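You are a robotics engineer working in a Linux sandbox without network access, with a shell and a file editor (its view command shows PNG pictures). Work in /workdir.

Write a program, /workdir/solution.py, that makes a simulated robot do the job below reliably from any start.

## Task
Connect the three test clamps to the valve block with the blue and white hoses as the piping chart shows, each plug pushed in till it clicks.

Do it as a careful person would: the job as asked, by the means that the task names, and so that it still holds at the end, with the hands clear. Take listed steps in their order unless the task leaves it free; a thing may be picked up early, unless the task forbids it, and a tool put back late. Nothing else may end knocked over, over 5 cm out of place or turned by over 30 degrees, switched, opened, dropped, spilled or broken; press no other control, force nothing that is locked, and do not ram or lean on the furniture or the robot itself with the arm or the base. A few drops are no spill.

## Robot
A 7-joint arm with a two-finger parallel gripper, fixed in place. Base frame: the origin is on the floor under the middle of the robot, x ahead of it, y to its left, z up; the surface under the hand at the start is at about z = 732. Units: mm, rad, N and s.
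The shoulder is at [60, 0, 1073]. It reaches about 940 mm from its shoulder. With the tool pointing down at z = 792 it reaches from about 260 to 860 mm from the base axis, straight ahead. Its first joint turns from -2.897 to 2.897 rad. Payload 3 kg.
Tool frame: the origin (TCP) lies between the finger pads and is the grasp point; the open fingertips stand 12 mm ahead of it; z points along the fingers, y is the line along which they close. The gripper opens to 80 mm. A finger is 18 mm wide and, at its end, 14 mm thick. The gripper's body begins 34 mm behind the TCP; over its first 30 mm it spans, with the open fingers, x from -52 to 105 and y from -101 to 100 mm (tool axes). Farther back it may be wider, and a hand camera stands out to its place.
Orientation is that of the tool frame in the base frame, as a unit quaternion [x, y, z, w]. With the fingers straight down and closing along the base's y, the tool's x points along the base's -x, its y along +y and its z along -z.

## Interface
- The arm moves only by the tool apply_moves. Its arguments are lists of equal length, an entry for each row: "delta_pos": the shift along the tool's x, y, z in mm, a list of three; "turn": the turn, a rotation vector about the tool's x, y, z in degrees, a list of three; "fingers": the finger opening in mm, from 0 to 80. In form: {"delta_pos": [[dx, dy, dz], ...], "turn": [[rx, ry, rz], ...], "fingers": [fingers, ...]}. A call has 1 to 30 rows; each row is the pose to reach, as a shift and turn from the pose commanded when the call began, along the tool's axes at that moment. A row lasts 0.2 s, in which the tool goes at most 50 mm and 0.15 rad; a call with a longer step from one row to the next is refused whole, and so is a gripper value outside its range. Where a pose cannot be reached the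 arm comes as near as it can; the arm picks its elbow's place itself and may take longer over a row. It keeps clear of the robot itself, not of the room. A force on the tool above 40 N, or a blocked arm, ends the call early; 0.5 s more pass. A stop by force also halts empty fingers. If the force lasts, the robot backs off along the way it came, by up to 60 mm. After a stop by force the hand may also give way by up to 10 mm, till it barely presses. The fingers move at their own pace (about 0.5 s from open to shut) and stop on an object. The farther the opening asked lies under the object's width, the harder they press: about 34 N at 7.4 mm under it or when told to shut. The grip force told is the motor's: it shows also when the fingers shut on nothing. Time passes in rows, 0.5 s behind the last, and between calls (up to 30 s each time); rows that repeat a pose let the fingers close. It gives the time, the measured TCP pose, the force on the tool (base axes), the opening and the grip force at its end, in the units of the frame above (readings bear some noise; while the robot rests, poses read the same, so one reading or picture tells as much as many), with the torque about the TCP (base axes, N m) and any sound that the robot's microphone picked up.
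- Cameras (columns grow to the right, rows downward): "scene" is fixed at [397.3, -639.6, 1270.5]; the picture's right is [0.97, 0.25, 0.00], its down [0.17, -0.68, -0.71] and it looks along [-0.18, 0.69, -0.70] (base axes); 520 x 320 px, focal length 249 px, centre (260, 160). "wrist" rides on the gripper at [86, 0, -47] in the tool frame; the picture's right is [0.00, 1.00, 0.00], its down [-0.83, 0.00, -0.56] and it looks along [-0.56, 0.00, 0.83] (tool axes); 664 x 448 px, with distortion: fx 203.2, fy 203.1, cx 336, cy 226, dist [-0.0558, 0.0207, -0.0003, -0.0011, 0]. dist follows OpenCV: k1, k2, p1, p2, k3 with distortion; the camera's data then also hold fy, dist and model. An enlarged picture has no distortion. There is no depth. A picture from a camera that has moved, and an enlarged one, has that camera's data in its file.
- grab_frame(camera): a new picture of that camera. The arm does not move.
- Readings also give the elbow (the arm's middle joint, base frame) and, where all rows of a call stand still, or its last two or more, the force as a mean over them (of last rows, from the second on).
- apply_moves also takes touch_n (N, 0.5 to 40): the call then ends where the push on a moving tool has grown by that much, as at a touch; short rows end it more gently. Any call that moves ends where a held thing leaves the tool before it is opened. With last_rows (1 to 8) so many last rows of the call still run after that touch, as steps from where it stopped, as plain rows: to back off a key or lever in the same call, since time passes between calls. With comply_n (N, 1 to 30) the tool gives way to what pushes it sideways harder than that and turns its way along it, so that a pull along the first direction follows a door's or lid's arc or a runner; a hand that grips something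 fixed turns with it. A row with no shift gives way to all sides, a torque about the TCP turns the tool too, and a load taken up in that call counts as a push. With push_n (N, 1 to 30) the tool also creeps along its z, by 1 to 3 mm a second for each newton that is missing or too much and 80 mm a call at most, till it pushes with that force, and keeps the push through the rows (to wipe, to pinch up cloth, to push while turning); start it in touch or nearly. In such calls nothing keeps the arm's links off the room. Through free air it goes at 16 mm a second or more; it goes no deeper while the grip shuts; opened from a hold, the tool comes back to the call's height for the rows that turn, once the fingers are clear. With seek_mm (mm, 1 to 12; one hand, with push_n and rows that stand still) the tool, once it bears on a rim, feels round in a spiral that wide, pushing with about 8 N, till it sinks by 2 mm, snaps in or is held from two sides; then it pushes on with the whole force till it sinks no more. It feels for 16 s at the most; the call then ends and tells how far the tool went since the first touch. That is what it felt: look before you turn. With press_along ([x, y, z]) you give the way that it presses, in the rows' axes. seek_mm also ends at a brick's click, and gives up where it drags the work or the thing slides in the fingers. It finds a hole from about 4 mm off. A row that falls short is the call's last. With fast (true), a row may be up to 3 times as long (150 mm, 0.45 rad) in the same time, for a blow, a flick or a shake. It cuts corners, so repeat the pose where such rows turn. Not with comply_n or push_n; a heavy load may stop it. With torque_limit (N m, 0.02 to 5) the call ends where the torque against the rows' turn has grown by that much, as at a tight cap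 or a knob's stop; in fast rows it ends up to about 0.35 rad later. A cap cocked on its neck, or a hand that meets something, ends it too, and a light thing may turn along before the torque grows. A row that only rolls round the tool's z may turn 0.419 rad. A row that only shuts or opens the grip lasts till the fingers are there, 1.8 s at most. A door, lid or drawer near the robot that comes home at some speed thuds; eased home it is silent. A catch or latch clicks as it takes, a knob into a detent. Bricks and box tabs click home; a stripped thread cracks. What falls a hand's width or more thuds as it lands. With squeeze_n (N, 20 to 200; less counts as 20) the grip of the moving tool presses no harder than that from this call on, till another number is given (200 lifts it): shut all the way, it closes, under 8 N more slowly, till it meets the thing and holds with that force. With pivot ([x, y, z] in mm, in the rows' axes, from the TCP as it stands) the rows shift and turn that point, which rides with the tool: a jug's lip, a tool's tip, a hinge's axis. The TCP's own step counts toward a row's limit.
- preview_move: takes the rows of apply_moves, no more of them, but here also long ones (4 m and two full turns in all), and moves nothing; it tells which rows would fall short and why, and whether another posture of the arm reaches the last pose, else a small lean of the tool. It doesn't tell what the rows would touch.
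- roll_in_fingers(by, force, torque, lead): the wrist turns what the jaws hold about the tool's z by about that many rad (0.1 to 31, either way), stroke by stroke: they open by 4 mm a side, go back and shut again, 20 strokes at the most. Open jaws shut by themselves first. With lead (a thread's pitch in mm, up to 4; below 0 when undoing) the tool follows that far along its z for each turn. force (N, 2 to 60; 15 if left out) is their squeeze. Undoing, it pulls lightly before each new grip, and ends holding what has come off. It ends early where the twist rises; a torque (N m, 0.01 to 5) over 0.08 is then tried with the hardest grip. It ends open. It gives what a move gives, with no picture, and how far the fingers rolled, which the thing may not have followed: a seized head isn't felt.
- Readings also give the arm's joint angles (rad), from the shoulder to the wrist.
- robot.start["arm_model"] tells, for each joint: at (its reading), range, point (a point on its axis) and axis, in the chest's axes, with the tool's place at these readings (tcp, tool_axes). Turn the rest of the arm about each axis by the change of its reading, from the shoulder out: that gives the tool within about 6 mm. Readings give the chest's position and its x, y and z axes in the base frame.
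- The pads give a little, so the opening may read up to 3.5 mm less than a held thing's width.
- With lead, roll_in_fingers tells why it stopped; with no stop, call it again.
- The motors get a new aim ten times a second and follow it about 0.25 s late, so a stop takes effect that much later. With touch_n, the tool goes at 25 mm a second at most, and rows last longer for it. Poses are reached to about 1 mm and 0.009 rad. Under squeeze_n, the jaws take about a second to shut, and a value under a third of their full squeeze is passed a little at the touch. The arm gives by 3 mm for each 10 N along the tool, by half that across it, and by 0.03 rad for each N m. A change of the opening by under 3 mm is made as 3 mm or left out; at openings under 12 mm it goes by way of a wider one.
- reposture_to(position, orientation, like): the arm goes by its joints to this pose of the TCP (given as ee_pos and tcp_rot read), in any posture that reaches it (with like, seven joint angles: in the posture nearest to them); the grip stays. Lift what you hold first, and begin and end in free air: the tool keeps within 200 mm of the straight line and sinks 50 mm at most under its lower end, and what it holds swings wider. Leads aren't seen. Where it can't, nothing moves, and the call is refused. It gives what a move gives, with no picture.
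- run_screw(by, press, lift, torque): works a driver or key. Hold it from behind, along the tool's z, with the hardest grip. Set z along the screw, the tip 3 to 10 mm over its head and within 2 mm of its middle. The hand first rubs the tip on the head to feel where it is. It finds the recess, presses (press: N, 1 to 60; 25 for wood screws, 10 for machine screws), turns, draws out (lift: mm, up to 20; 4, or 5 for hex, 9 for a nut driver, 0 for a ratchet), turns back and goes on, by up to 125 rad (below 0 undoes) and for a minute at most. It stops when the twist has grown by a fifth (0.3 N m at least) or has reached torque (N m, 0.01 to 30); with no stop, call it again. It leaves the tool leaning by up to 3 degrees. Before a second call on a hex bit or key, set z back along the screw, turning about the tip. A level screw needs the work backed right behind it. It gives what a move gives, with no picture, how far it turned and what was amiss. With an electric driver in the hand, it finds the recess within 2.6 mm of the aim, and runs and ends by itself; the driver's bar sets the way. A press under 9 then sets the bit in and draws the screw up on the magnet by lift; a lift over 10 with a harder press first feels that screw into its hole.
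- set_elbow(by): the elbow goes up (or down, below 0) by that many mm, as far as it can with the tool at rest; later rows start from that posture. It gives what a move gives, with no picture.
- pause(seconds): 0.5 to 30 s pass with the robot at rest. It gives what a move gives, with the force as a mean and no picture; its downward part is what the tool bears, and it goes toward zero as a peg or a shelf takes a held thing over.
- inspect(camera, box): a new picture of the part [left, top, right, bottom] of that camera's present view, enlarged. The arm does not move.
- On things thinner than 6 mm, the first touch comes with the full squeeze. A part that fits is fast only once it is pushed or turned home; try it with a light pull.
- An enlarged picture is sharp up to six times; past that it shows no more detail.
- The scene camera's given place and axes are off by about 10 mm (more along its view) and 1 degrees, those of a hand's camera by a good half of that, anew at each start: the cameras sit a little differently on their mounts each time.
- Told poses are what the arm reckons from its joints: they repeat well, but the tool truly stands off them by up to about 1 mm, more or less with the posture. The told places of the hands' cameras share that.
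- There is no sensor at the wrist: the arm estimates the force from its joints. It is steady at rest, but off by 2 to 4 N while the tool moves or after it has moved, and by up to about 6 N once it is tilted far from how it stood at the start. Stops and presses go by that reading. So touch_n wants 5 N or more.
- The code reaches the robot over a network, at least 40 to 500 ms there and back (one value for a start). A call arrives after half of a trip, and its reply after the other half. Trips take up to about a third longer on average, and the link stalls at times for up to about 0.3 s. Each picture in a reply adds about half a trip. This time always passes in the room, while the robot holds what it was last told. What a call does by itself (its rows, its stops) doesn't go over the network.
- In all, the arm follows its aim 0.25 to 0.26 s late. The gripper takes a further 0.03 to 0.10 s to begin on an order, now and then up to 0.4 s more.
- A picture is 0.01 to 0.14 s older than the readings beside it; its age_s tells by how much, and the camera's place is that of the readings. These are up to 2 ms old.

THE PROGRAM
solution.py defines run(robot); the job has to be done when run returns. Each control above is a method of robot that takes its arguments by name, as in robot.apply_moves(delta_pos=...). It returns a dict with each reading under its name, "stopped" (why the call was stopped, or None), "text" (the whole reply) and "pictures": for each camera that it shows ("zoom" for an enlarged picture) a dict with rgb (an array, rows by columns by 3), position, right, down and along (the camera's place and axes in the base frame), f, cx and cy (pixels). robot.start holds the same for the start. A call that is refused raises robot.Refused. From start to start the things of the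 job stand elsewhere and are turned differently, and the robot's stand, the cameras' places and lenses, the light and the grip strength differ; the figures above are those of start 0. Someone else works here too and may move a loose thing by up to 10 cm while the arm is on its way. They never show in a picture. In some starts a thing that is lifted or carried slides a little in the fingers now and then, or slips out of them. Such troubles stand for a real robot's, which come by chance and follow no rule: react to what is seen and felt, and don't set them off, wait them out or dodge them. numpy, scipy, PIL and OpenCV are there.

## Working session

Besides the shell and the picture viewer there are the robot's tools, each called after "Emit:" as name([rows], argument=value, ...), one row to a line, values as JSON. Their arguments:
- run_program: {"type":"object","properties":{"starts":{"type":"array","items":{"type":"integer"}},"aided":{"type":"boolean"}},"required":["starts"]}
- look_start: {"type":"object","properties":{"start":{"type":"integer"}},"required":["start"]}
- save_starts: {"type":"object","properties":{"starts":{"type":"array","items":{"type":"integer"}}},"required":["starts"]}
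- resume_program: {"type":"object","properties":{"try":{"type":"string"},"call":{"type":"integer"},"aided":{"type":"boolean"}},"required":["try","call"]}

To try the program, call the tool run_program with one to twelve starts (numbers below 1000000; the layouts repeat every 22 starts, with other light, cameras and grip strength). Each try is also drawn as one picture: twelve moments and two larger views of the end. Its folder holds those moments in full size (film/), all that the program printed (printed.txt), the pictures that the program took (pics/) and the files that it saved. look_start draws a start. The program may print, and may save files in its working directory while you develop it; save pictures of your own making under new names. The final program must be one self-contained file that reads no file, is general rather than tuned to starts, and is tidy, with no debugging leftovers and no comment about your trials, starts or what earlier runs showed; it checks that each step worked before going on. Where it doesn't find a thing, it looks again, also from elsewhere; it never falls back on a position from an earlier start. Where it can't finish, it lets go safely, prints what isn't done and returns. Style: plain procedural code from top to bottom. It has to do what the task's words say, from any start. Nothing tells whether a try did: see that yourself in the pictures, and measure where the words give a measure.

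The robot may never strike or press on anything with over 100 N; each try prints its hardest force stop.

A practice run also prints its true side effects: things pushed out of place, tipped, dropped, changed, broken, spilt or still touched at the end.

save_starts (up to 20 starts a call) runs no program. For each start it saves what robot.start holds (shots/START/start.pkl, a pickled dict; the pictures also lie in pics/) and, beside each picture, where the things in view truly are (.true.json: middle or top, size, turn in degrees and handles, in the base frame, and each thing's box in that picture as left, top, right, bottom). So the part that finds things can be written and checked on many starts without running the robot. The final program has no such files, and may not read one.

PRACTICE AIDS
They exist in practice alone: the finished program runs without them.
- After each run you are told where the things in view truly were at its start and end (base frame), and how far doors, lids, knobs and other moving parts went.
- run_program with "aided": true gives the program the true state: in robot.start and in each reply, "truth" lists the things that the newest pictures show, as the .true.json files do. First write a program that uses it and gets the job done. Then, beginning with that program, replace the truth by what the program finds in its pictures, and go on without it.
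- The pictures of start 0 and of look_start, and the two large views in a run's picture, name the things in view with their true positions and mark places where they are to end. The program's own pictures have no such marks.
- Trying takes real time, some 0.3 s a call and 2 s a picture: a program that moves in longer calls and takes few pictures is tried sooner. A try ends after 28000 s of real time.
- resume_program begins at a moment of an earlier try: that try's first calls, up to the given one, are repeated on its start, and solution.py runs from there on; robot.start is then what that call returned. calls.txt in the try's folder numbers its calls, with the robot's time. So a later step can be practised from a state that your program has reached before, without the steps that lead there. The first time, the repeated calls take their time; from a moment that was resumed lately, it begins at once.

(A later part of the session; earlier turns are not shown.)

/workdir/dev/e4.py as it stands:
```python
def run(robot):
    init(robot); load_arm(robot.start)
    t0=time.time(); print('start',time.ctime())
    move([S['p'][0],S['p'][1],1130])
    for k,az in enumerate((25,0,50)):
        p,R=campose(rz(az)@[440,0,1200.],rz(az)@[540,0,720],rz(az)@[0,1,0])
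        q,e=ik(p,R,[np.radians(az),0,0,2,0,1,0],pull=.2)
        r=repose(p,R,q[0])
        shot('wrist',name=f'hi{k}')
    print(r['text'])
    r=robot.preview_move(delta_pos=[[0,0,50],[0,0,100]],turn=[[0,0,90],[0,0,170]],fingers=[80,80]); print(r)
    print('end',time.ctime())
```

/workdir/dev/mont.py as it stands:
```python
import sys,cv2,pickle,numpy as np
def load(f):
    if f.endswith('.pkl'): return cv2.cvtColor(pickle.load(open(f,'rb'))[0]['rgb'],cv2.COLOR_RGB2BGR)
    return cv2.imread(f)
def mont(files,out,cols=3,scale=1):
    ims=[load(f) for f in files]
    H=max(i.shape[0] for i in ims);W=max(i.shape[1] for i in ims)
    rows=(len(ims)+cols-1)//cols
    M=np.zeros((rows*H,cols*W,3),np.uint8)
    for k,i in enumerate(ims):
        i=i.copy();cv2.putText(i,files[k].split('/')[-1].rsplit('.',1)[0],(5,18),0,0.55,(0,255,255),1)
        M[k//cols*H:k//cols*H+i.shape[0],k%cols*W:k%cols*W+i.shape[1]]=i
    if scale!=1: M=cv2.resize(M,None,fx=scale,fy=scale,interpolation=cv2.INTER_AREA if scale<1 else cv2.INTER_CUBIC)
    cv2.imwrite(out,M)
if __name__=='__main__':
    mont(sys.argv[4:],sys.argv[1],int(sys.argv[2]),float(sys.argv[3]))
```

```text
truly, at the start (base frame, mm): blue test hose middle [523.0, 298.0, 724.0]; blue hose plug middle [577.0, 259.0, 728.0], turned -161.0 degrees; blue hose plug middle [587.0, 218.0, 728.0], turned -168.0 degrees; blue test hose middle [362.0, 516.0, 724.0]; blue hose plug middle [468.0, 557.0, 728.0], turned -170.0 degrees; blue hose plug middle [475.0, 515.0, 728.0], turned -171.0 degrees; blue test hose middle [344.0, -205.0, 724.0]; blue hose plug middle [457.0, -208.0, 728.0], turned 168.0 degrees; blue hose plug middle [449.0, -249.0, 728.0], turned 168.0 degrees; white test hose middle [471.0, 469.0, 724.0]; white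 hose plug middle [587.0, 451.0, 728.0], turned 142.0 degrees; white hose plug middle [561.0, 418.0, 728.0], turned 141.0 degrees; white test hose middle [474.0, -103.0, 724.0]; white hose plug middle [583.0, -76.0, 728.0], turned 152.0 degrees; white hose plug middle [562.0, -112.0, 728.0], turned 148.0 degrees; white test hose middle [326.0, -391.0, 724.0]
truly, at the end (base frame, mm): blue test hose middle [523.0, 298.0, 724.0]; blue hose plug middle [577.0, 259.0, 728.0], turned -161.0 degrees; blue hose plug middle [587.0, 218.0, 728.0], turned -168.0 degrees; blue test hose middle [362.0, 516.0, 724.0]; blue hose plug middle [468.0, 557.0, 728.0], turned -170.0 degrees; blue hose plug middle [475.0, 515.0, 728.0], turned -171.0 degrees; blue test hose middle [344.0, -205.0, 724.0]; blue hose plug middle [457.0, -208.0, 728.0], turned 168.0 degrees; blue hose plug middle [449.0, -249.0, 728.0], turned 168.0 degrees; white test hose middle [471.0, 469.0, 724.0]; white hose plug middle [587.0, 451.0, 728.0], turned 142.0 degrees; white hose plug middle [561.0, 418.0, 728.0], turned 141.0 degrees; white test hose middle [474.0, -103.0, 724.0]; white hose plug middle [583.0, -76.0, 728.0], turned 152.0 degrees; white hose plug middle [562.0, -112.0, 728.0], turned 148.0 degrees; white test hose middle [326.0, -391.0, 724.0]
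], [551.0, 212.0, 727.0], [565.0, 212.0, 728.0]], 'top_z': 728.0}, {'name': 'blue hose plug', 'centre': [577.0, 259.0, 728.0], 'size': [16.0, 18.0, 45.0], 'yaw': -161.0, 'tilt': 90, 'foot_top_z': [720.0, 736.0]}, {'name': 'blue hose plug', 'centre': [587.0, 218.0, 728.0], 'size': [16.0, 18.0, 45.0], 'yaw': -168.0, 'tilt': 90, 'foot_top_z': [720.0, 736.0]}, {'name': 'blue test hose', 'centre': [362.0, 516.0, 724.0], 'corners': [[445.0, 552.0, 728.0], [292.0, 526.0, 723.0], [294.0, 487.0, 723.0], [452.0, 511.0, 728.0]], 'top_z': 728.0}, {'name': 'blue hose plug', 'centre': [468.0, 557.0, 728.0], 'size': [16.0, 18.0, 45.0], 'yaw': -170.0, 'tilt': 90, 'foot_top_z': [720.0, 736.0]}, {'name': 'blue hose plug', 'centre': [475.0, 515.0, 728.0], 'size': [16.0, 18.0, 45.0], 'yaw': -171.0, 'tilt': 90, 'foot_top_z': [720.0, 736.0]}, {'name': 'blue test hose', 'centre': [344.0, -205.0, 724.0], 'corners': [[283.0, -170.0, 723.0], [274.0, -212.0, 723.0], [426.0, -244.0, 728.0], [434.0, -203.0, 728.0]], 'top_z': 728.0}, {'name': 'blue hose plug', 'centre': [457.0, -208.0, 728.0], 'size': [16.0, 18.0, 45.0], 'yaw': 168.0, 'tilt': 90, 'foot_top_z': [720.0, 736.0]}, {'name': 'blue hose plug', 'centre': [449.0, -249.0, 728.0], 'size': [16.0, 18.0, 45.0], 'yaw': 168.0, 'tilt': 90, 'foot_top_z': [720.0, 736.0]}, {'name': 'white test hose', 'centre': [471.0, 469.0, 724.0], 'corners': [[404.0, 492.0, 723.0], [399.0, 454.0, 723.0], [542.0, 432.0, 728.0], [568.0, 465.0, 728.0]], 'top_z': 728.0}, {'name': 'white hose plug', 'centre': [587.0, 451.0, 728.0], 'size': [16.0, 18.0, 45.0], 'yaw': 142.0, 'tilt': 90, 'foot_top_z': [720.0, 736.0]}, {'name': 'white hose plug', 'centre': [561.0, 418.0, 728.0], 'size': [16.0, 18.0, 45.0], 'yaw': 141.0, 'tilt': 90, 'foot_top_z': [720.0, 736.0]}, {'name': 'white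 test hose', 'centre': [474.0, -103.0, 724.0], 'corners': [[557.0, -60.0, 728.0], [402.0, -105.0, 723.0], [407.0, -137.0, 723.0], [563.0, -64.0, 728.0]], 'top_z': 728.0}, {'name': 'white hose plug', 'centre': [583.0, -76.0, 728.0], 'size': [16.0, 18.0, 45.0], 'yaw': 152.0, 'tilt': 90, 'foot_top_z': [720.0, 736.0]}, {'name': 'white hose plug', 'centre': [562.0, -112.0, 728.0], 'size': [16.0, 18.0, 45.0], 'yaw': 148.0, 'tilt': 90, 'foot_top_z': [720.0, 736.0]}, {'name': 'white test hose', 'centre': [326.0, -391.0, 724.0], 'corners': [[402.0, -342.0, 728.0], [253.0, -400.0, 723.0], [270.0, -434.0, 723.0], [416.0, -382.0, 728.0]], 'top_z': 728.0}], 'pictures': {}}
end Fri Dec 25 10:35:46 2026

start 6: the program ran to its end; ended at 8 s after 8 calls; force stops 0; side effects: none; picture: runs/007_start6/film.png
truly, at the start (base frame, mm): blue test hose middle [334.0, 274.0, 724.0]; blue hose plug middle [440.0, 313.0, 728.0], turned -170.0 degrees; blue hose plug middle [447.0, 272.0, 728.0], turned -170.0 degrees; blue test hose middle [514.0, 439.0, 724.0]; blue hose plug middle [621.0, 477.0, 728.0], turned -171.0 degrees; blue hose plug middle [628.0, 436.0, 728.0], turned -171.0 degrees; blue test hose middle [472.0, -237.0, 726.0]; blue hose plug middle [584.0, -246.0, 728.0], turned 163.0 degrees; blue hose plug middle [574.0, -287.0, 728.0], turned 166.0 degrees; white test hose middle [545.0, 361.0, 724.0]; white hose plug middle [659.0, 355.0, 728.0], turned 166.0 degrees; white hose plug middle [649.0, 314.0, 728.0], turned 166.0 degrees; white test hose middle [450.0, -174.0, 729.0]; white hose plug middle [562.0, -153.0, 728.0], turned 162.0 degrees; white hose plug middle [542.0, -190.0, 728.0], turned 147.0 degrees; white test hose middle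 [445.0, -412.0, 724.0]
truly, at the end (base frame, mm): blue test hose middle [334.0, 274.0, 724.0]; blue hose plug middle [440.0, 313.0, 728.0], turned -170.0 degrees; blue hose plug middle [447.0, 272.0, 728.0], turned -170.0 degrees; blue test hose middle [514.0, 439.0, 724.0]; blue hose plug middle [621.0, 477.0, 728.0], turned -171.0 degrees; blue hose plug middle [628.0, 436.0, 728.0], turned -171.0 degrees; blue test hose middle [472.0, -237.0, 726.0]; blue hose plug middle [584.0, -246.0, 728.0], turned 163.0 degrees; blue hose plug middle [574.0, -287.0, 728.0], turned 166.0 degrees; white test hose middle [545.0, 361.0, 724.0]; white hose plug middle [659.0, 355.0, 728.0], turned 166.0 degrees; white hose plug middle [649.0, 314.0, 728.0], turned 166.0 degrees; white test hose middle [450.0, -174.0, 729.0]; white hose plug middle [562.0, -153.0, 728.0], turned 162.0 degrees; white hose plug middle [542.0, -190.0, 728.0], turned 147.0 degrees; white test hose middle [445.0, -412.0, 724.0]
[271.0, 241.0, 723.0], [424.0, 268.0, 728.0]], 'top_z': 728.0}, {'name': 'blue hose plug', 'centre': [440.0, 313.0, 728.0], 'size': [16.0, 18.0, 45.0], 'yaw': -170.0, 'tilt': 90, 'foot_top_z': [720.0, 736.0]}, {'name': 'blue hose plug', 'centre': [447.0, 272.0, 728.0], 'size': [16.0, 18.0, 45.0], 'yaw': -170.0, 'tilt': 90, 'foot_top_z': [720.0, 736.0]}, {'name': 'blue test hose', 'centre': [514.0, 439.0, 724.0], 'corners': [[598.0, 474.0, 728.0], [444.0, 450.0, 723.0], [451.0, 407.0, 723.0], [604.0, 432.0, 728.0]], 'top_z': 728.0}, {'name': 'blue hose plug', 'centre': [621.0, 477.0, 728.0], 'size': [16.0, 18.0, 45.0], 'yaw': -171.0, 'tilt': 90, 'foot_top_z': [720.0, 736.0]}, {'name': 'blue hose plug', 'centre': [628.0, 436.0, 728.0], 'size': [16.0, 18.0, 45.0], 'yaw': -171.0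, 'tilt': 90, 'foot_top_z': [720.0, 736.0]}, {'name': 'blue test hose', 'centre': [472.0, -237.0, 726.0], 'corners': [[413.0, -198.0, 728.0], [401.0, -240.0, 729.0], [551.0, -281.0, 728.0], [562.0, -240.0, 728.0]], 'top_z': 730.0}, {'name': 'blue hose plug', 'centre': [584.0, -246.0, 728.0], 'size': [16.0, 18.0, 45.0], 'yaw': 163.0, 'tilt': 90, 'foot_top_z': [720.0, 736.0]}, {'name': 'blue hose plug', 'centre': [574.0, -287.0, 728.0], 'size': [16.0, 18.0, 45.0], 'yaw': 166.0, 'tilt': 90, 'foot_top_z': [720.0, 736.0]}, {'name': 'white test hose', 'centre': [545.0, 361.0, 724.0], 'corners': [[485.0, 398.0, 723.0], [471.0, 362.0, 723.0], [626.0, 320.0, 728.0], [636.0, 361.0, 728.0]], 'top_z': 728.0}, {'name': 'white hose plug', 'centre': [659.0, 355.0, 728.0], 'size': [16.0, 18.0, 45.0], 'yaw': 166.0, 'tilt': 90, 'foot_top_z': [720.0, 736.0]}, {'name': 'white hose plug', 'centre': [649.0, 314.0, 728.0], 'size': [16.0, 18.0, 45.0], 'yaw': 166.0, 'tilt': 90, 'foot_top_z': [720.0, 736.0]}, {'name': 'white test hose', 'centre': [450.0, -174.0, 729.0], 'corners': [[535.0, -138.0, 728.0], [382.0, -182.0, 734.0], [392.0, -218.0, 723.0], [542.0, -142.0, 728.0]], 'top_z': 734.0}, {'name': 'white hose plug', 'centre': [562.0, -153.0, 728.0], 'size': [16.0, 18.0, 45.0], 'yaw': 162.0, 'tilt': 90, 'foot_top_z': [720.0, 736.0]}, {'name': 'white hose plug', 'centre': [542.0, -190.0, 728.0], 'size': [16.0, 18.0, 45.0], 'yaw': 147.0, 'tilt': 90, 'foot_top_z': [720.0, 736.0]}, {'name': 'white test hose', 'centre': [445.0, -412.0, 724.0], 'corners': [[520.0, -363.0, 728.0], [371.0, -421.0, 723.0], [389.0, -455.0, 723.0], [535.0, -402.0, 728.0]], 'top_z': 728.0}], 'pictures': {}}
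end Fri Dec 25 10:35:44 2026

start 7: the program ran to its end; ended at 9 s after 8 calls; force stops 0; side effects: none; picture: runs/007_start7/film.png
truly, at the start (base frame, mm): blue test hose middle [212.0, 630.0, 732.0]; blue hose plug middle [319.0, 652.0, 728.0], turned -166.0 degrees; blue hose plug middle [326.0, 610.0, 728.0], turned -168.0 degrees; blue test hose middle [-103.0, 735.0, 724.0]; blue hose plug middle [-13.0, 805.0, 728.0], turned -153.0 degrees; blue hose plug middle [6.0, 768.0, 728.0], turned -153.0 degrees; blue test hose middle [502.0, 322.0, 724.0]; blue hose plug middle [545.0, 430.0, 728.0], turned -139.0 degrees; blue hose plug middle [573.0, 399.0, 728.0], turned -139.0 degrees; white test hose middle [135.0, 600.0, 724.0]; white hose plug middle [172.0, 707.0, 728.0], turned -120.0 degrees; white hose plug middle [208.0, 686.0, 728.0], turned -121.0 degrees; white test hose middle [355.0, 199.0, 724.0]; white hose plug middle [437.0, 282.0, 728.0], turned -170.0 degrees; white hose plug middle [447.0, 241.0, 728.0], turned -167.0 degrees; white test hose middle [610.0, 194.0, 724.0]
truly, at the end (base frame, mm): blue test hose middle [212.0, 630.0, 732.0]; blue hose plug middle [319.0, 652.0, 728.0], turned -166.0 degrees; blue hose plug middle [326.0, 610.0, 728.0], turned -168.0 degrees; blue test hose middle [-103.0, 735.0, 724.0]; blue hose plug middle [-13.0, 805.0, 728.0], turned -153.0 degrees; blue hose plug middle [6.0, 768.0, 728.0], turned -153.0 degrees; blue test hose middle [502.0, 322.0, 724.0]; blue hose plug middle [545.0, 430.0, 728.0], turned -139.0 degrees; blue hose plug middle [573.0, 399.0, 728.0], turned -139.0 degrees; white test hose middle [135.0, 600.0, 724.0]; white hose plug middle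 [172.0, 707.0, 728.0], turned -120.0 degrees; white hose plug middle [208.0, 686.0, 728.0], turned -121.0 degrees; white test hose middle [355.0, 199.0, 724.0]; white hose plug middle [437.0, 282.0, 728.0], turned -170.0 degrees; white hose plug middle [447.0, 241.0, 728.0], turned -167.0 degrees; white test hose middle [610.0, 194.0, 724.0]
3.0, 731.0], [303.0, 606.0, 728.0], [296.0, 648.0, 728.0]], 'top_z': 738.0}, {'name': 'blue hose plug', 'centre': [319.0, 652.0, 728.0], 'size': [16.0, 18.0, 45.0], 'yaw': -166.0, 'tilt': 90, 'foot_top_z': [720.0, 736.0]}, {'name': 'blue hose plug', 'centre': [326.0, 610.0, 728.0], 'size': [16.0, 18.0, 45.0], 'yaw': -168.0, 'tilt': 90, 'foot_top_z': [720.0, 736.0]}, {'name': 'blue test hose', 'centre': [-103.0, 735.0, 724.0], 'corners': [[-172.0, 724.0, 723.0], [-153.0, 685.0, 723.0], [-15.0, 757.0, 728.0], [-34.0, 794.0, 728.0]], 'top_z': 728.0}, {'name': 'blue hose plug', 'centre': [-13.0, 805.0, 728.0], 'size': [16.0, 18.0, 45.0], 'yaw': -153.0, 'tilt': 90, 'foot_top_z': [720.0, 736.0]}, {'name': 'blue hose plug', 'centre': [6.0, 768.0, 728.0], 'size': [16.0, 18.0, 45.0], 'yaw': -153.0, 'tilt': 90, 'foot_top_z': [720.0, 736.0]}, {'name': 'blue test hose', 'centre': [502.0, 322.0, 724.0], 'corners': [[528.0, 415.0, 728.0], [462.0, 262.0, 723.0], [498.0, 249.0, 723.0], [556.0, 383.0, 728.0]], 'top_z': 728.0}, {'name': 'blue hose plug', 'centre': [545.0, 430.0, 728.0], 'size': [16.0, 18.0, 45.0], 'yaw': -139.0, 'tilt': 90, 'foot_top_z': [720.0, 736.0]}, {'name': 'blue hose plug', 'centre': [573.0, 399.0, 728.0], 'size': [16.0, 18.0, 45.0], 'yaw': -139.0, 'tilt': 90, 'foot_top_z': [720.0, 736.0]}, {'name': 'white test hose', 'centre': [135.0, 600.0, 724.0], 'corners': [[160.0, 687.0, 728.0], [82.0, 552.0, 723.0], [120.0, 531.0, 723.0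], [197.0, 666.0, 728.0]], 'top_z': 728.0}, {'name': 'white hose plug', 'centre': [172.0, 707.0, 728.0], 'size': [16.0, 18.0, 45.0], 'yaw': -120.0, 'tilt': 90, 'foot_top_z': [720.0, 736.0]}, {'name': 'white hose plug', 'centre': [208.0, 686.0, 728.0], 'size': [16.0, 18.0, 45.0], 'yaw': -121.0, 'tilt': 90, 'foot_top_z': [720.0, 736.0]}, {'name': 'white test hose', 'centre': [355.0, 199.0, 724.0], 'corners': [[414.0, 276.0, 728.0], [296.0, 158.0, 723.0], [324.0, 132.0, 723.0], [425.0, 235.0, 728.0]], 'top_z': 728.0}, {'name': 'white hose plug', 'centre': [437.0, 282.0, 728.0], 'size': [16.0, 18.0, 45.0], 'yaw': -170.0, 'tilt': 90, 'foot_top_z': [720.0, 736.0]}, {'name': 'white hose plug', 'centre': [447.0, 241.0, 728.0], 'size': [16.0, 18.0, 45.0], 'yaw': -167.0, 'tilt': 90, 'foot_top_z': [720.0, 736.0]}, {'name': 'white test hose', 'centre': [610.0, 194.0, 724.0], 'corners': [[599.0, 283.0, 728.0], [582.0, 129.0, 723.0], [625.0, 125.0, 723.0], [641.0, 279.0, 728.0]], 'top_z': 728.0}], 'pictures': {}}
end Fri Dec 25 10:36:03 2026

start 8: the program ran to its end; ended at 12 s after 8 calls; force stops 0; side effects: none; picture: runs/007_start8/film.png
truly, at the start (base frame, mm): blue test hose middle [584.0, 231.0, 724.0]; blue hose plug middle [696.0, 247.0, 728.0], turned 177.0 degrees; blue hose plug middle [694.0, 205.0, 728.0], turned 177.0 degrees; blue test hose middle [626.0, 410.0, 724.0]; blue hose plug middle [734.0, 442.0, 728.0], turned -174.0 degrees; blue hose plug middle [739.0, 401.0, 728.0], turned -174.0 degrees; blue test hose middle [611.0, -312.0, 726.0]; blue hose plug middle [720.0, -288.0, 728.0], turned 2.0 degrees; blue hose plug middle [725.0, -329.0, 728.0], turned -179.0 degrees; white test hose middle [564.0, 318.0, 724.0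]; white hose plug middle [676.0, 345.0, 728.0], turned -175.0 degrees; white hose plug middle [674.0, 308.0, 728.0], turned -177.0 degrees; white test hose middle [622.0, -259.0, 726.0]; white hose plug middle [721.0, -202.0, 728.0], turned -161.0 degrees; white hose plug middle [734.0, -242.0, 728.0], turned -157.0 degrees; white test hose middle [713.0, -456.0, 724.0]
truly, at the end (base frame, mm): blue test hose middle [584.0, 231.0, 724.0]; blue hose plug middle [696.0, 247.0, 728.0], turned 177.0 degrees; blue hose plug middle [694.0, 205.0, 728.0], turned 177.0 degrees; blue test hose middle [626.0, 410.0, 724.0]; blue hose plug middle [734.0, 442.0, 728.0], turned -174.0 degrees; blue hose plug middle [739.0, 401.0, 728.0], turned -174.0 degrees; blue test hose middle [611.0, -312.0, 726.0]; blue hose plug middle [720.0, -288.0, 728.0], turned 2.0 degrees; white test hose middle [564.0, 318.0, 724.0]; white hose plug middle [676.0, 345.0, 728.0], turned -175.0 degrees; white hose plug middle [674.0, 308.0, 728.0], turned -177.0 degrees; white test hose middle [622.0, -259.0, 726.0]; white hose plug middle [721.0, -202.0, 728.0], turned -161.0 degrees; white hose plug middle [734.0, -242.0, 728.0], turned -157.0 degrees; white test hose middle [713.0, -456.0, 724.0]
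is in reach': '', 'truth': [{'name': 'blue test hose', 'centre': [584.0, 231.0, 724.0], 'corners': [[518.0, 256.0, 723.0], [516.0, 213.0, 723.0], [671.0, 206.0, 728.0], [673.0, 248.0, 728.0]], 'top_z': 728.0}, {'name': 'blue hose plug', 'centre': [696.0, 247.0, 728.0], 'size': [16.0, 18.0, 45.0], 'yaw': 177.0, 'tilt': 90, 'foot_top_z': [720.0, 736.0]}, {'name': 'blue hose plug', 'centre': [694.0, 205.0, 728.0], 'size': [16.0, 18.0, 45.0], 'yaw': 177.0, 'tilt': 90, 'foot_top_z': [720.0, 736.0]}, {'name': 'blue test hose', 'centre': [626.0, 410.0, 724.0], 'corners': [[711.0, 440.0, 728.0], [556.0, 424.0, 723.0], [561.0, 381.0, 723.0], [716.0, 398.0, 728.0]], 'top_z': 728.0}, {'name': 'blue hose plug', 'centre': [734.0, 442.0, 728.0], 'size': [16.0, 18.0, 45.0], 'yaw': -174.0, 'tilt': 90, 'foot_top_z': [720.0, 736.0]}, {'name': 'blue hose plug', 'centre': [739.0, 401.0, 728.0], 'size': [16.0, 18.0, 45.0], 'yaw': -174.0, 'tilt': 90, 'foot_top_z': [720.0, 736.0]}, {'name': 'blue test hose', 'centre': [611.0, -312.0, 726.0], 'corners': [[697.0, -288.0, 729.0], [538.0, -299.0, 723.0], [546.0, -337.0, 723.0], [701.0, -330.0, 728.0]], 'top_z': 729.0}, {'name': 'blue hose plug', 'centre': [720.0, -288.0, 728.0], 'size': [16.0, 18.0, 45.0], 'yaw': 2.0, 'tilt': 88, 'foot_top_z': [720.0, 737.0]}, {'name': 'white test hose', 'centre': [564.0, 318.0, 724.0], 'corners': [[652.0, 342.0, 728.0], [492.0, 331.0, 723.0], [491.0, 298.0, 723.0], [650.0, 307.0, 728.0]], 'top_z': 728.0}, {'name': 'white hose plug', 'centre': [676.0, 345.0, 728.0], 'size': [16.0, 18.0, 45.0], 'yaw': -175.0, 'tilt': 90, 'foot_top_z': [720.0, 736.0]}, {'name': 'white hose plug', 'centre': [674.0, 308.0, 728.0], 'size': [16.0, 18.0, 45.0], 'yaw': -177.0, 'tilt': 90, 'foot_top_z': [720.0, 736.0]}, {'name': 'white test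 hose', 'centre': [622.0, -259.0, 726.0], 'corners': [[699.0, -210.0, 728.0], [552.0, -260.0, 729.0], [566.0, -301.0, 728.0], [712.0, -250.0, 728.0]], 'top_z': 730.0}, {'name': 'white hose plug', 'centre': [721.0, -202.0, 728.0], 'size': [16.0, 18.0, 45.0], 'yaw': -161.0, 'tilt': 90, 'foot_top_z': [720.0, 736.0]}, {'name': 'white hose plug', 'centre': [734.0, -242.0, 728.0], 'size': [16.0, 18.0, 45.0], 'yaw': -157.0, 'tilt': 90, 'foot_top_z': [720.0, 736.0]}, {'name': 'white test hose', 'centre': [713.0, -456.0, 724.0], 'corners': [[773.0, -389.0, 728.0], [645.0, -476.0, 723.0], [663.0, -511.0, 723.0], [797.0, -424.0, 728.0]], 'top_z': 728.0}], 'pictures': {}}
end Fri Dec 25 10:36:27 2026

start 9: the program ran to its end; ended at 9 s after 8 calls; force stops 0; side effects: none; picture: runs/007_start9/film.png
truly, at the start (base frame, mm): blue test hose middle [424.0, 402.0, 724.0]; blue hose plug middle [537.0, 396.0, 728.0], turned 166.0 degrees; blue hose plug middle [527.0, 356.0, 728.0], turned 166.0 degrees; blue test hose middle [515.0, 527.0, 724.0]; blue hose plug middle [626.0, 528.0, 728.0], turned 175.0 degrees; blue hose plug middle [623.0, 487.0, 728.0], turned 175.0 degrees; blue test hose middle [317.0, -175.0, 724.0]; blue hose plug middle [429.0, -157.0, 728.0], turned 178.0 degrees; blue hose plug middle [428.0, -199.0, 728.0], turned 178.0 degrees; white test hose middle [412.0, 493.0, 724.0]; white hose plug middle [525.0, 485.0, 728.0], turned 165.0 degrees; white hose plug middle [514.0, 444.0, 728.0], turned 165.0 degrees; white test hose middle [373.0, -86.0, 724.0]; white hose plug middle [484.0, -67.0, 728.0], turned 179.0 degrees; white hose plug middle [484.0, -109.0, 728.0], turned 179.0 degrees; white test hose middle [444.0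, -299.0, 724.0]
truly, at the end (base frame, mm): blue test hose middle [424.0, 402.0, 724.0]; blue hose plug middle [537.0, 396.0, 728.0], turned 166.0 degrees; blue hose plug middle [527.0, 356.0, 728.0], turned 166.0 degrees; blue test hose middle [515.0, 527.0, 724.0]; blue hose plug middle [626.0, 528.0, 728.0], turned 175.0 degrees; blue hose plug middle [623.0, 487.0, 728.0], turned 175.0 degrees; blue test hose middle [317.0, -175.0, 724.0]; blue hose plug middle [429.0, -157.0, 728.0], turned 178.0 degrees; blue hose plug middle [428.0, -199.0, 728.0], turned 178.0 degrees; white test hose middle [412.0, 493.0, 724.0]; white hose plug middle [525.0, 485.0, 728.0], turned 165.0 degrees; white hose plug middle [514.0, 444.0, 728.0], turned 165.0 degrees; white test hose middle [373.0, -86.0, 724.0]; white hose plug middle [484.0, -67.0, 728.0], turned 179.0 degrees; white hose plug middle [484.0, -109.0, 728.0], turned 179.0 degrees; white test hose middle [444.0, -299.0, 724.0]
723.0], [505.0, 361.0, 728.0], [514.0, 402.0, 728.0]], 'top_z': 728.0}, {'name': 'blue hose plug', 'centre': [537.0, 396.0, 728.0], 'size': [16.0, 18.0, 45.0], 'yaw': 166.0, 'tilt': 90, 'foot_top_z': [720.0, 736.0]}, {'name': 'blue hose plug', 'centre': [527.0, 356.0, 728.0], 'size': [16.0, 18.0, 45.0], 'yaw': 166.0, 'tilt': 90, 'foot_top_z': [720.0, 736.0]}, {'name': 'blue test hose', 'centre': [515.0, 527.0, 724.0], 'corners': [[452.0, 562.0, 723.0], [443.0, 524.0, 723.0], [599.0, 488.0, 728.0], [603.0, 530.0, 728.0]], 'top_z': 728.0}, {'name': 'blue hose plug', 'centre': [626.0, 528.0, 728.0], 'size': [16.0, 18.0, 45.0], 'yaw': 175.0, 'tilt': 90, 'foot_top_z': [720.0, 736.0]}, {'name': 'blue hose plug', 'centre': [623.0, 487.0, 728.0], 'size': [16.0, 18.0, 45.0], 'yaw': 175.0, 'tilt':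 90, 'foot_top_z': [720.0, 736.0]}, {'name': 'blue test hose', 'centre': [317.0, -175.0, 724.0], 'corners': [[250.0, -152.0, 723.0], [244.0, -190.0, 723.0], [404.0, -199.0, 728.0], [405.0, -157.0, 728.0]], 'top_z': 728.0}, {'name': 'blue hose plug', 'centre': [429.0, -157.0, 728.0], 'size': [16.0, 18.0, 45.0], 'yaw': 178.0, 'tilt': 90, 'foot_top_z': [720.0, 736.0]}, {'name': 'blue hose plug', 'centre': [428.0, -199.0, 728.0], 'size': [16.0, 18.0, 45.0], 'yaw': 178.0, 'tilt': 90, 'foot_top_z': [720.0, 736.0]}, {'name': 'white test hose', 'centre': [412.0, 493.0, 724.0], 'corners': [[353.0, 532.0, 723.0], [341.0, 490.0, 723.0], [491.0, 450.0, 728.0], [502.0, 491.0, 728.0]], 'top_z': 728.0}, {'name': 'white hose plug', 'centre': [525.0, 485.0, 728.0], 'size': [16.0, 18.0, 45.0], 'yaw': 165.0, 'tilt': 90, 'foot_top_z': [720.0, 736.0]}, {'name': 'white hose plug', 'centre': [514.0, 444.0, 728.0], 'size': [16.0, 18.0, 45.0], 'yaw': 165.0, 'tilt': 90, 'foot_top_z': [720.0, 736.0]}, {'name': 'white test hose', 'centre': [373.0, -86.0, 724.0], 'corners': [[461.0, -67.0, 728.0], [306.0, -64.0, 723.0], [305.0, -107.0, 723.0], [460.0, -109.0, 728.0]], 'top_z': 728.0}, {'name': 'white hose plug', 'centre': [484.0, -67.0, 728.0], 'size': [16.0, 18.0, 45.0], 'yaw': 179.0, 'tilt': 90, 'foot_top_z': [720.0, 736.0]}, {'name': 'white hose plug', 'centre': [484.0, -109.0, 728.0], 'size': [16.0, 18.0, 45.0], 'yaw': 179.0, 'tilt': 90, 'foot_top_z': [720.0, 736.0]}, {'name': 'white test hose', 'centre': [444.0, -299.0, 724.0], 'corners': [[526.0, -262.0, 728.0], [370.0, -296.0, 723.0], [382.0, -333.0, 723.0], [534.0, -303.0, 728.0]], 'top_z': 728.0}], 'pictures': {}}
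end Fri Dec 25 10:35:43 2026

start 10: the program ran to its end; ended at 11 s after 8 calls; force stops 0; side effects: none; picture: runs/007_start10/film.png
truly, at the start (base frame, mm): blue test hose middle [56.0, 576.0, 724.0]; blue hose plug middle [153.0, 635.0, 728.0], turned -159.0 degrees; blue hose plug middle [168.0, 596.0, 728.0], turned -159.0 degrees; blue test hose middle [89.0, 742.0, 724.0]; blue hose plug middle [181.0, 808.0, 728.0], turned -155.0 degrees; blue hose plug middle [199.0, 770.0, 728.0], turned -155.0 degrees; blue test hose middle [546.0, 259.0, 726.0]; blue hose plug middle [628.0, 337.0, 728.0], turned -106.0 degrees; blue hose plug middle [651.0, 303.0, 728.0], turned -141.0 degrees; white test hose middle [0.0, 651.0, 725.0]; white hose plug middle [88.0, 722.0, 728.0], turned 28.0 degrees; white hose plug middle [108.0, 685.0, 728.0], turned -152.0 degrees; white test hose middle [474.0, 267.0, 726.0]; white hose plug middle [519.0, 350.0, 728.0], turned -154.0 degrees; white hose plug middle [537.0, 313.0, 728.0], turned 160.0 degrees; white test hose middle [665.0, 120.0, 724.0]
truly, at the end (base frame, mm): blue test hose middle [56.0, 576.0, 724.0]; blue hose plug middle [153.0, 635.0, 728.0], turned -159.0 degrees; blue hose plug middle [168.0, 596.0, 728.0], turned -159.0 degrees; blue test hose middle [89.0, 742.0, 724.0]; blue hose plug middle [181.0, 808.0, 728.0], turned -155.0 degrees; blue hose plug middle [199.0, 770.0, 728.0], turned -155.0 degrees; blue test hose middle [546.0, 259.0, 726.0]; blue hose plug middle [628.0, 337.0, 728.0], turned -106.0 degrees; blue hose plug middle [651.0, 303.0, 728.0], turned -141.0 degrees; white test hose middle [0.0, 651.0, 725.0]; white hose plug middle [88.0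, 722.0, 728.0], turned 28.0 degrees; white hose plug middle [108.0, 685.0, 728.0], turned -152.0 degrees; white test hose middle [474.0, 267.0, 726.0]; white hose plug middle [519.0, 350.0, 728.0], turned -154.0 degrees; white hose plug middle [537.0, 313.0, 728.0], turned 160.0 degrees; white test hose middle [665.0, 120.0, 724.0]
.0], [1.0, 532.0, 723.0], [146.0, 588.0, 728.0], [131.0, 627.0, 728.0]], 'top_z': 728.0}, {'name': 'blue hose plug', 'centre': [153.0, 635.0, 728.0], 'size': [16.0, 18.0, 45.0], 'yaw': -159.0, 'tilt': 90, 'foot_top_z': [720.0, 736.0]}, {'name': 'blue hose plug', 'centre': [168.0, 596.0, 728.0], 'size': [16.0, 18.0, 45.0], 'yaw': -159.0, 'tilt': 90, 'foot_top_z': [720.0, 736.0]}, {'name': 'blue test hose', 'centre': [89.0, 742.0, 724.0], 'corners': [[19.0, 733.0, 723.0], [31.0, 696.0, 723.0], [178.0, 760.0, 728.0], [160.0, 798.0, 728.0]], 'top_z': 728.0}, {'name': 'blue hose plug', 'centre': [181.0, 808.0, 728.0], 'size': [16.0, 18.0, 45.0], 'yaw': -155.0, 'tilt': 90, 'foot_top_z': [720.0, 736.0]}, {'name': 'blue hose plug', 'centre': [199.0, 770.0, 728.0], 'size': [16.0, 18.0, 45.0], 'yaw': -155.0, 'tilt': 90, 'foot_top_z': [720.0, 736.0]}, {'name': 'blue test hose', 'centre': [546.0, 259.0, 726.0], 'corners': [[478.0, 240.0, 729.0], [502.0, 205.0, 724.0], [632.0, 290.0, 728.0], [609.0, 324.0, 728.0]], 'top_z': 730.0}, {'name': 'blue hose plug', 'centre': [628.0, 337.0, 728.0], 'size': [16.0, 18.0, 45.0], 'yaw': -106.0, 'tilt': 90, 'foot_top_z': [720.0, 736.0]}, {'name': 'blue hose plug', 'centre': [651.0, 303.0, 728.0], 'size': [16.0, 18.0, 45.0], 'yaw': -141.0, 'tilt': 90, 'foot_top_z': [720.0, 736.0]}, {'name': 'white test hose', 'centre': [0.0, 651.0, 725.0], 'corners': [[-72.0, 632.0, 723.0], [-49.0, 601.0, 723.0], [87.0, 674.0, 728.0],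 [67.0, 711.0, 729.0]], 'top_z': 730.0}, {'name': 'white hose plug', 'centre': [88.0, 722.0, 728.0], 'size': [16.0, 18.0, 45.0], 'yaw': 28.0, 'tilt': 88, 'foot_top_z': [719.0, 737.0]}, {'name': 'white hose plug', 'centre': [108.0, 685.0, 728.0], 'size': [16.0, 18.0, 45.0], 'yaw': -152.0, 'tilt': 90, 'foot_top_z': [720.0, 736.0]}, {'name': 'white test hose', 'centre': [474.0, 267.0, 726.0], 'corners': [[492.0, 337.0, 728.0], [436.0, 216.0, 724.0], [472.0, 202.0, 731.0], [498.0, 340.0, 728.0]], 'top_z': 733.0}, {'name': 'white hose plug', 'centre': [519.0, 350.0, 728.0], 'size': [16.0, 18.0, 45.0], 'yaw': -154.0, 'tilt': 90, 'foot_top_z': [720.0, 736.0]}, {'name': 'white hose plug', 'centre': [537.0, 313.0, 728.0], 'size': [16.0, 18.0, 45.0], 'yaw': 160.0, 'tilt': 90, 'foot_top_z': [720.0, 736.0]}, {'name': 'white test hose', 'centre': [665.0, 120.0, 724.0], 'corners': [[695.0, 206.0, 728.0], [611.0, 76.0, 723.0], [647.0, 52.0, 723.0], [730.0, 183.0, 728.0]], 'top_z': 728.0}], 'pictures': {}}
end Fri Dec 25 10:36:24 2026

start 11: the program ran to its end; ended at 8 s after 8 calls; force stops 0; side effects: none; picture: runs/007_start11/film.png
truly, at the start (base frame, mm): blue test hose middle [286.0, 565.0, 729.0]; blue hose plug middle [389.0, 537.0, 728.0], turned -80.0 degrees; blue test hose middle [21.0, 599.0, 724.0]; blue test hose middle [664.0, 233.0, 724.0]; blue hose plug middle [672.0, 346.0, 728.0], turned -105.0 degrees; blue hose plug middle [713.0, 335.0, 728.0], turned -105.0 degrees; white test hose middle [144.0, 607.0, 724.0]; white test hose middle [480.0, 127.0, 724.0]; white hose plug middle [534.0, 227.0, 728.0], turned -129.0 degrees; white hose plug middle [567.0, 200.0, 728.0], turned -129.0 degrees; white test hose middle [628.0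, -49.0, 724.0]; white hose plug middle [671.0, 55.0, 728.0], turned -123.0 degrees; white hose plug middle [706.0, 32.0, 728.0], turned -123.0 degrees
truly, at the end (base frame, mm): blue test hose middle [286.0, 565.0, 729.0]; blue hose plug middle [338.0, 640.0, 728.0], turned -21.0 degrees; blue hose plug middle [389.0, 537.0, 728.0], turned -80.0 degrees; blue test hose middle [21.0, 599.0, 724.0]; blue hose plug middle [35.0, 712.0, 728.0], turned -108.0 degrees; blue hose plug middle [75.0, 699.0, 728.0], turned -108.0 degrees; blue test hose middle [664.0, 233.0, 724.0]; blue hose plug middle [672.0, 346.0, 728.0], turned -105.0 degrees; blue hose plug middle [713.0, 335.0, 728.0], turned -105.0 degrees; white test hose middle [144.0, 607.0, 724.0]; white hose plug middle [240.0, 667.0, 728.0], turned -159.0 degrees; white hose plug middle [255.0, 628.0, 728.0], turned -159.0 degrees; white test hose middle [480.0, 127.0, 724.0]; white hose plug middle [534.0, 227.0, 728.0], turned -129.0 degrees; white hose plug middle [567.0, 200.0, 728.0], turned -129.0 degrees; white test hose middle [628.0, -49.0, 724.0]
], [218.0, 548.0, 726.0], [378.0, 509.0, 728.0], [341.0, 617.0, 728.0]], 'top_z': 736.0}, {'name': 'blue hose plug', 'centre': [338.0, 640.0, 728.0], 'size': [16.0, 18.0, 45.0], 'yaw': -21.0, 'tilt': 90, 'foot_top_z': [720.0, 736.0]}, {'name': 'blue hose plug', 'centre': [389.0, 537.0, 728.0], 'size': [16.0, 18.0, 45.0], 'yaw': -80.0, 'tilt': 90, 'foot_top_z': [720.0, 736.0]}, {'name': 'blue test hose', 'centre': [21.0, 599.0, 724.0], 'corners': [[28.0, 689.0, 728.0], [-21.0, 542.0, 723.0], [21.0, 528.0, 723.0], [68.0, 676.0, 728.0]], 'top_z': 728.0}, {'name': 'blue hose plug', 'centre': [35.0, 712.0, 728.0], 'size': [16.0, 18.0, 45.0], 'yaw': -108.0, 'tilt':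 90, 'foot_top_z': [720.0, 736.0]}, {'name': 'blue hose plug', 'centre': [75.0, 699.0, 728.0], 'size': [16.0, 18.0, 45.0], 'yaw': -108.0, 'tilt': 90, 'foot_top_z': [720.0, 736.0]}, {'name': 'blue test hose', 'centre': [664.0, 233.0, 724.0], 'corners': [[666.0, 323.0, 728.0], [626.0, 173.0, 723.0], [668.0, 162.0, 723.0], [707.0, 313.0, 728.0]], 'top_z': 728.0}, {'name': 'blue hose plug', 'centre': [672.0, 346.0, 728.0], 'size': [16.0, 18.0, 45.0], 'yaw': -105.0, 'tilt': 90, 'foot_top_z': [720.0, 736.0]}, {'name': 'blue hose plug', 'centre': [713.0, 335.0, 728.0], 'size': [16.0, 18.0, 45.0], 'yaw': -105.0, 'tilt': 90, 'foot_top_z': [720.0, 736.0]}, {'name': 'white test hose', 'centre': [144.0, 607.0, 724.0], 'corners': [[73.0, 603.0, 723.0], [89.0, 562.0, 723.0], [233.0, 620.0, 728.0], [218.0, 659.0, 728.0]], 'top_z': 728.0}, {'name': 'white hose plug', 'centre': [240.0, 667.0, 728.0], 'size': [16.0, 18.0, 45.0], 'yaw': -159.0, 'tilt': 90, 'foot_top_z': [720.0, 736.0]}, {'name': 'white hose plug', 'centre': [255.0, 628.0, 728.0], 'size': [16.0, 18.0, 45.0], 'yaw': -159.0, 'tilt': 90, 'foot_top_z': [720.0, 736.0]}, {'name': 'white test hose', 'centre': [480.0, 127.0, 724.0], 'corners': [[520.0, 209.0, 728.0], [421.0, 88.0, 723.0], [455.0, 61.0, 723.0], [552.0, 182.0, 728.0]], 'top_z': 728.0}, {'name': 'white hose plug', 'centre': [534.0, 227.0, 728.0], 'size': [16.0, 18.0, 45.0], 'yaw': -129.0, 'tilt': 90, 'foot_top_z': [720.0, 736.0]}, {'name': 'white hose plug', 'centre': [567.0, 200.0, 728.0], 'size': [16.0, 18.0, 45.0], 'yaw': -129.0, 'tilt': 90, 'foot_top_z': [720.0, 736.0]}, {'name': 'white test hose', 'centre': [628.0, -49.0, 724.0], 'corners': [[658.0, 36.0, 728.0], [573.0, -94.0, 723.0], [609.0, -117.0, 723.0], [693.0, 13.0, 728.0]], 'top_z': 728.0}], 'pictures': {}}
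end Fri Dec 25 10:36:01 2026
```

```bash
cd /workdir; cut -c1-420 runs/007_start0/printed.txt | grep -v "^shot" | cut -c1-700; python3 dev/mont.py v/a.png 4 0.75 runs/007_start{0,1,2,3,5,7,8,9,10,11}/hi0.pkl runs/007_start{0,7}/hi2.pkl; 
cat >> dev/lib0.py <<'E'
import builtins
_log=open('log.txt','w') if __name__!='lib0' else None
def print(*a,**k):
    if _log: builtins.print(*a,file=_log,flush=True)
    else: builtins.print(*a,**k)
E
cat dev/lib0.py dev/e4.py > solution.py
```

```text
start Fri Dec 25 10:36:13 2026
move 4 real 1.1 clk 1.5 err [-0.3  0.3  0. ] [ 0.   -0.11  0.  ] F [0.7, 0.1, 0.4] w 80.0 q [0.037, -0.428, 0.002, 2.358, 0.0, 1.21, 0.038] None []
repose real 1.1 sim 1.8 err [-0.09  0.71  0.03] [0.02 0.1  0.08] dq [-0.04  0.    0.04 -0.    0.    0.   -0.  ] q [ 0.48 -0.09  0.    1.98  0.02  1.63  0.05] None
repose real 1.3 sim 2.5 err [-0.27  0.7  -0.17] [0.02 0.12 0.11] dq [ 0.03  0.   -0.02 -0.   -0.    0.    0.  ] q [ 0.   -0.1   0.    2.01  0.    1.63  0.  ] None
repose real 2.0 sim 3.4 err [ 0.73 -0.17 -0.47] [-0.    0.19  0.18] dq [-0.22  0.    0.21 -0.    0.01  0.   -0.01] q [ 0.96 -0.03  0.    1.92  0.03  1.64  0.08] None
clock: 9.2
ee_pos: [323.0, 383.9, 1123.7]
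tcp_rot: [-0.416, 0.888, -0.082, -0.178]
force: [1.2, 0.8, -1.4]
ft_torque: [-0.34, -0.02, 0.11]
gripper_width: 80.0
grip_force: 0.1
joint angles: [0.738, -0.031, 0.213, 1.923, 0.04, 1.642, 0.07]
elbow: [99.9, 59.9, 1391.1]
chest position: [0.0, -0.1, 1073.1]
chest axes: [[1.0, 0.0, 0.0], [0.0, 1.0, 0.0], [0.0, 0.0, 1.0]]
{'stopped': None, 'text': 'every row is in reach', 'every row is in reach': '', 'truth': [{'name': 'blue test hose', 'centre': [443.0, 248.0, 724.0], 'corners': [[375.0, 277.0, 723.0], [373.0, 239.0, 723.0], [526.0, 211.0, 728.0], [534.0, 253.0, 728.0]], 'top_z': 728.0}, {'name': 'blue hose plug', 'centre': [557.0, 248.0, 728.0], 'size': [16.0, 18.0, 45.0], 'yaw': 170.0, 'tilt': 90, 'foot_top_z': [720.0, 736.0]}, {'n
end Fri Dec 25 10:36:23 2026
```

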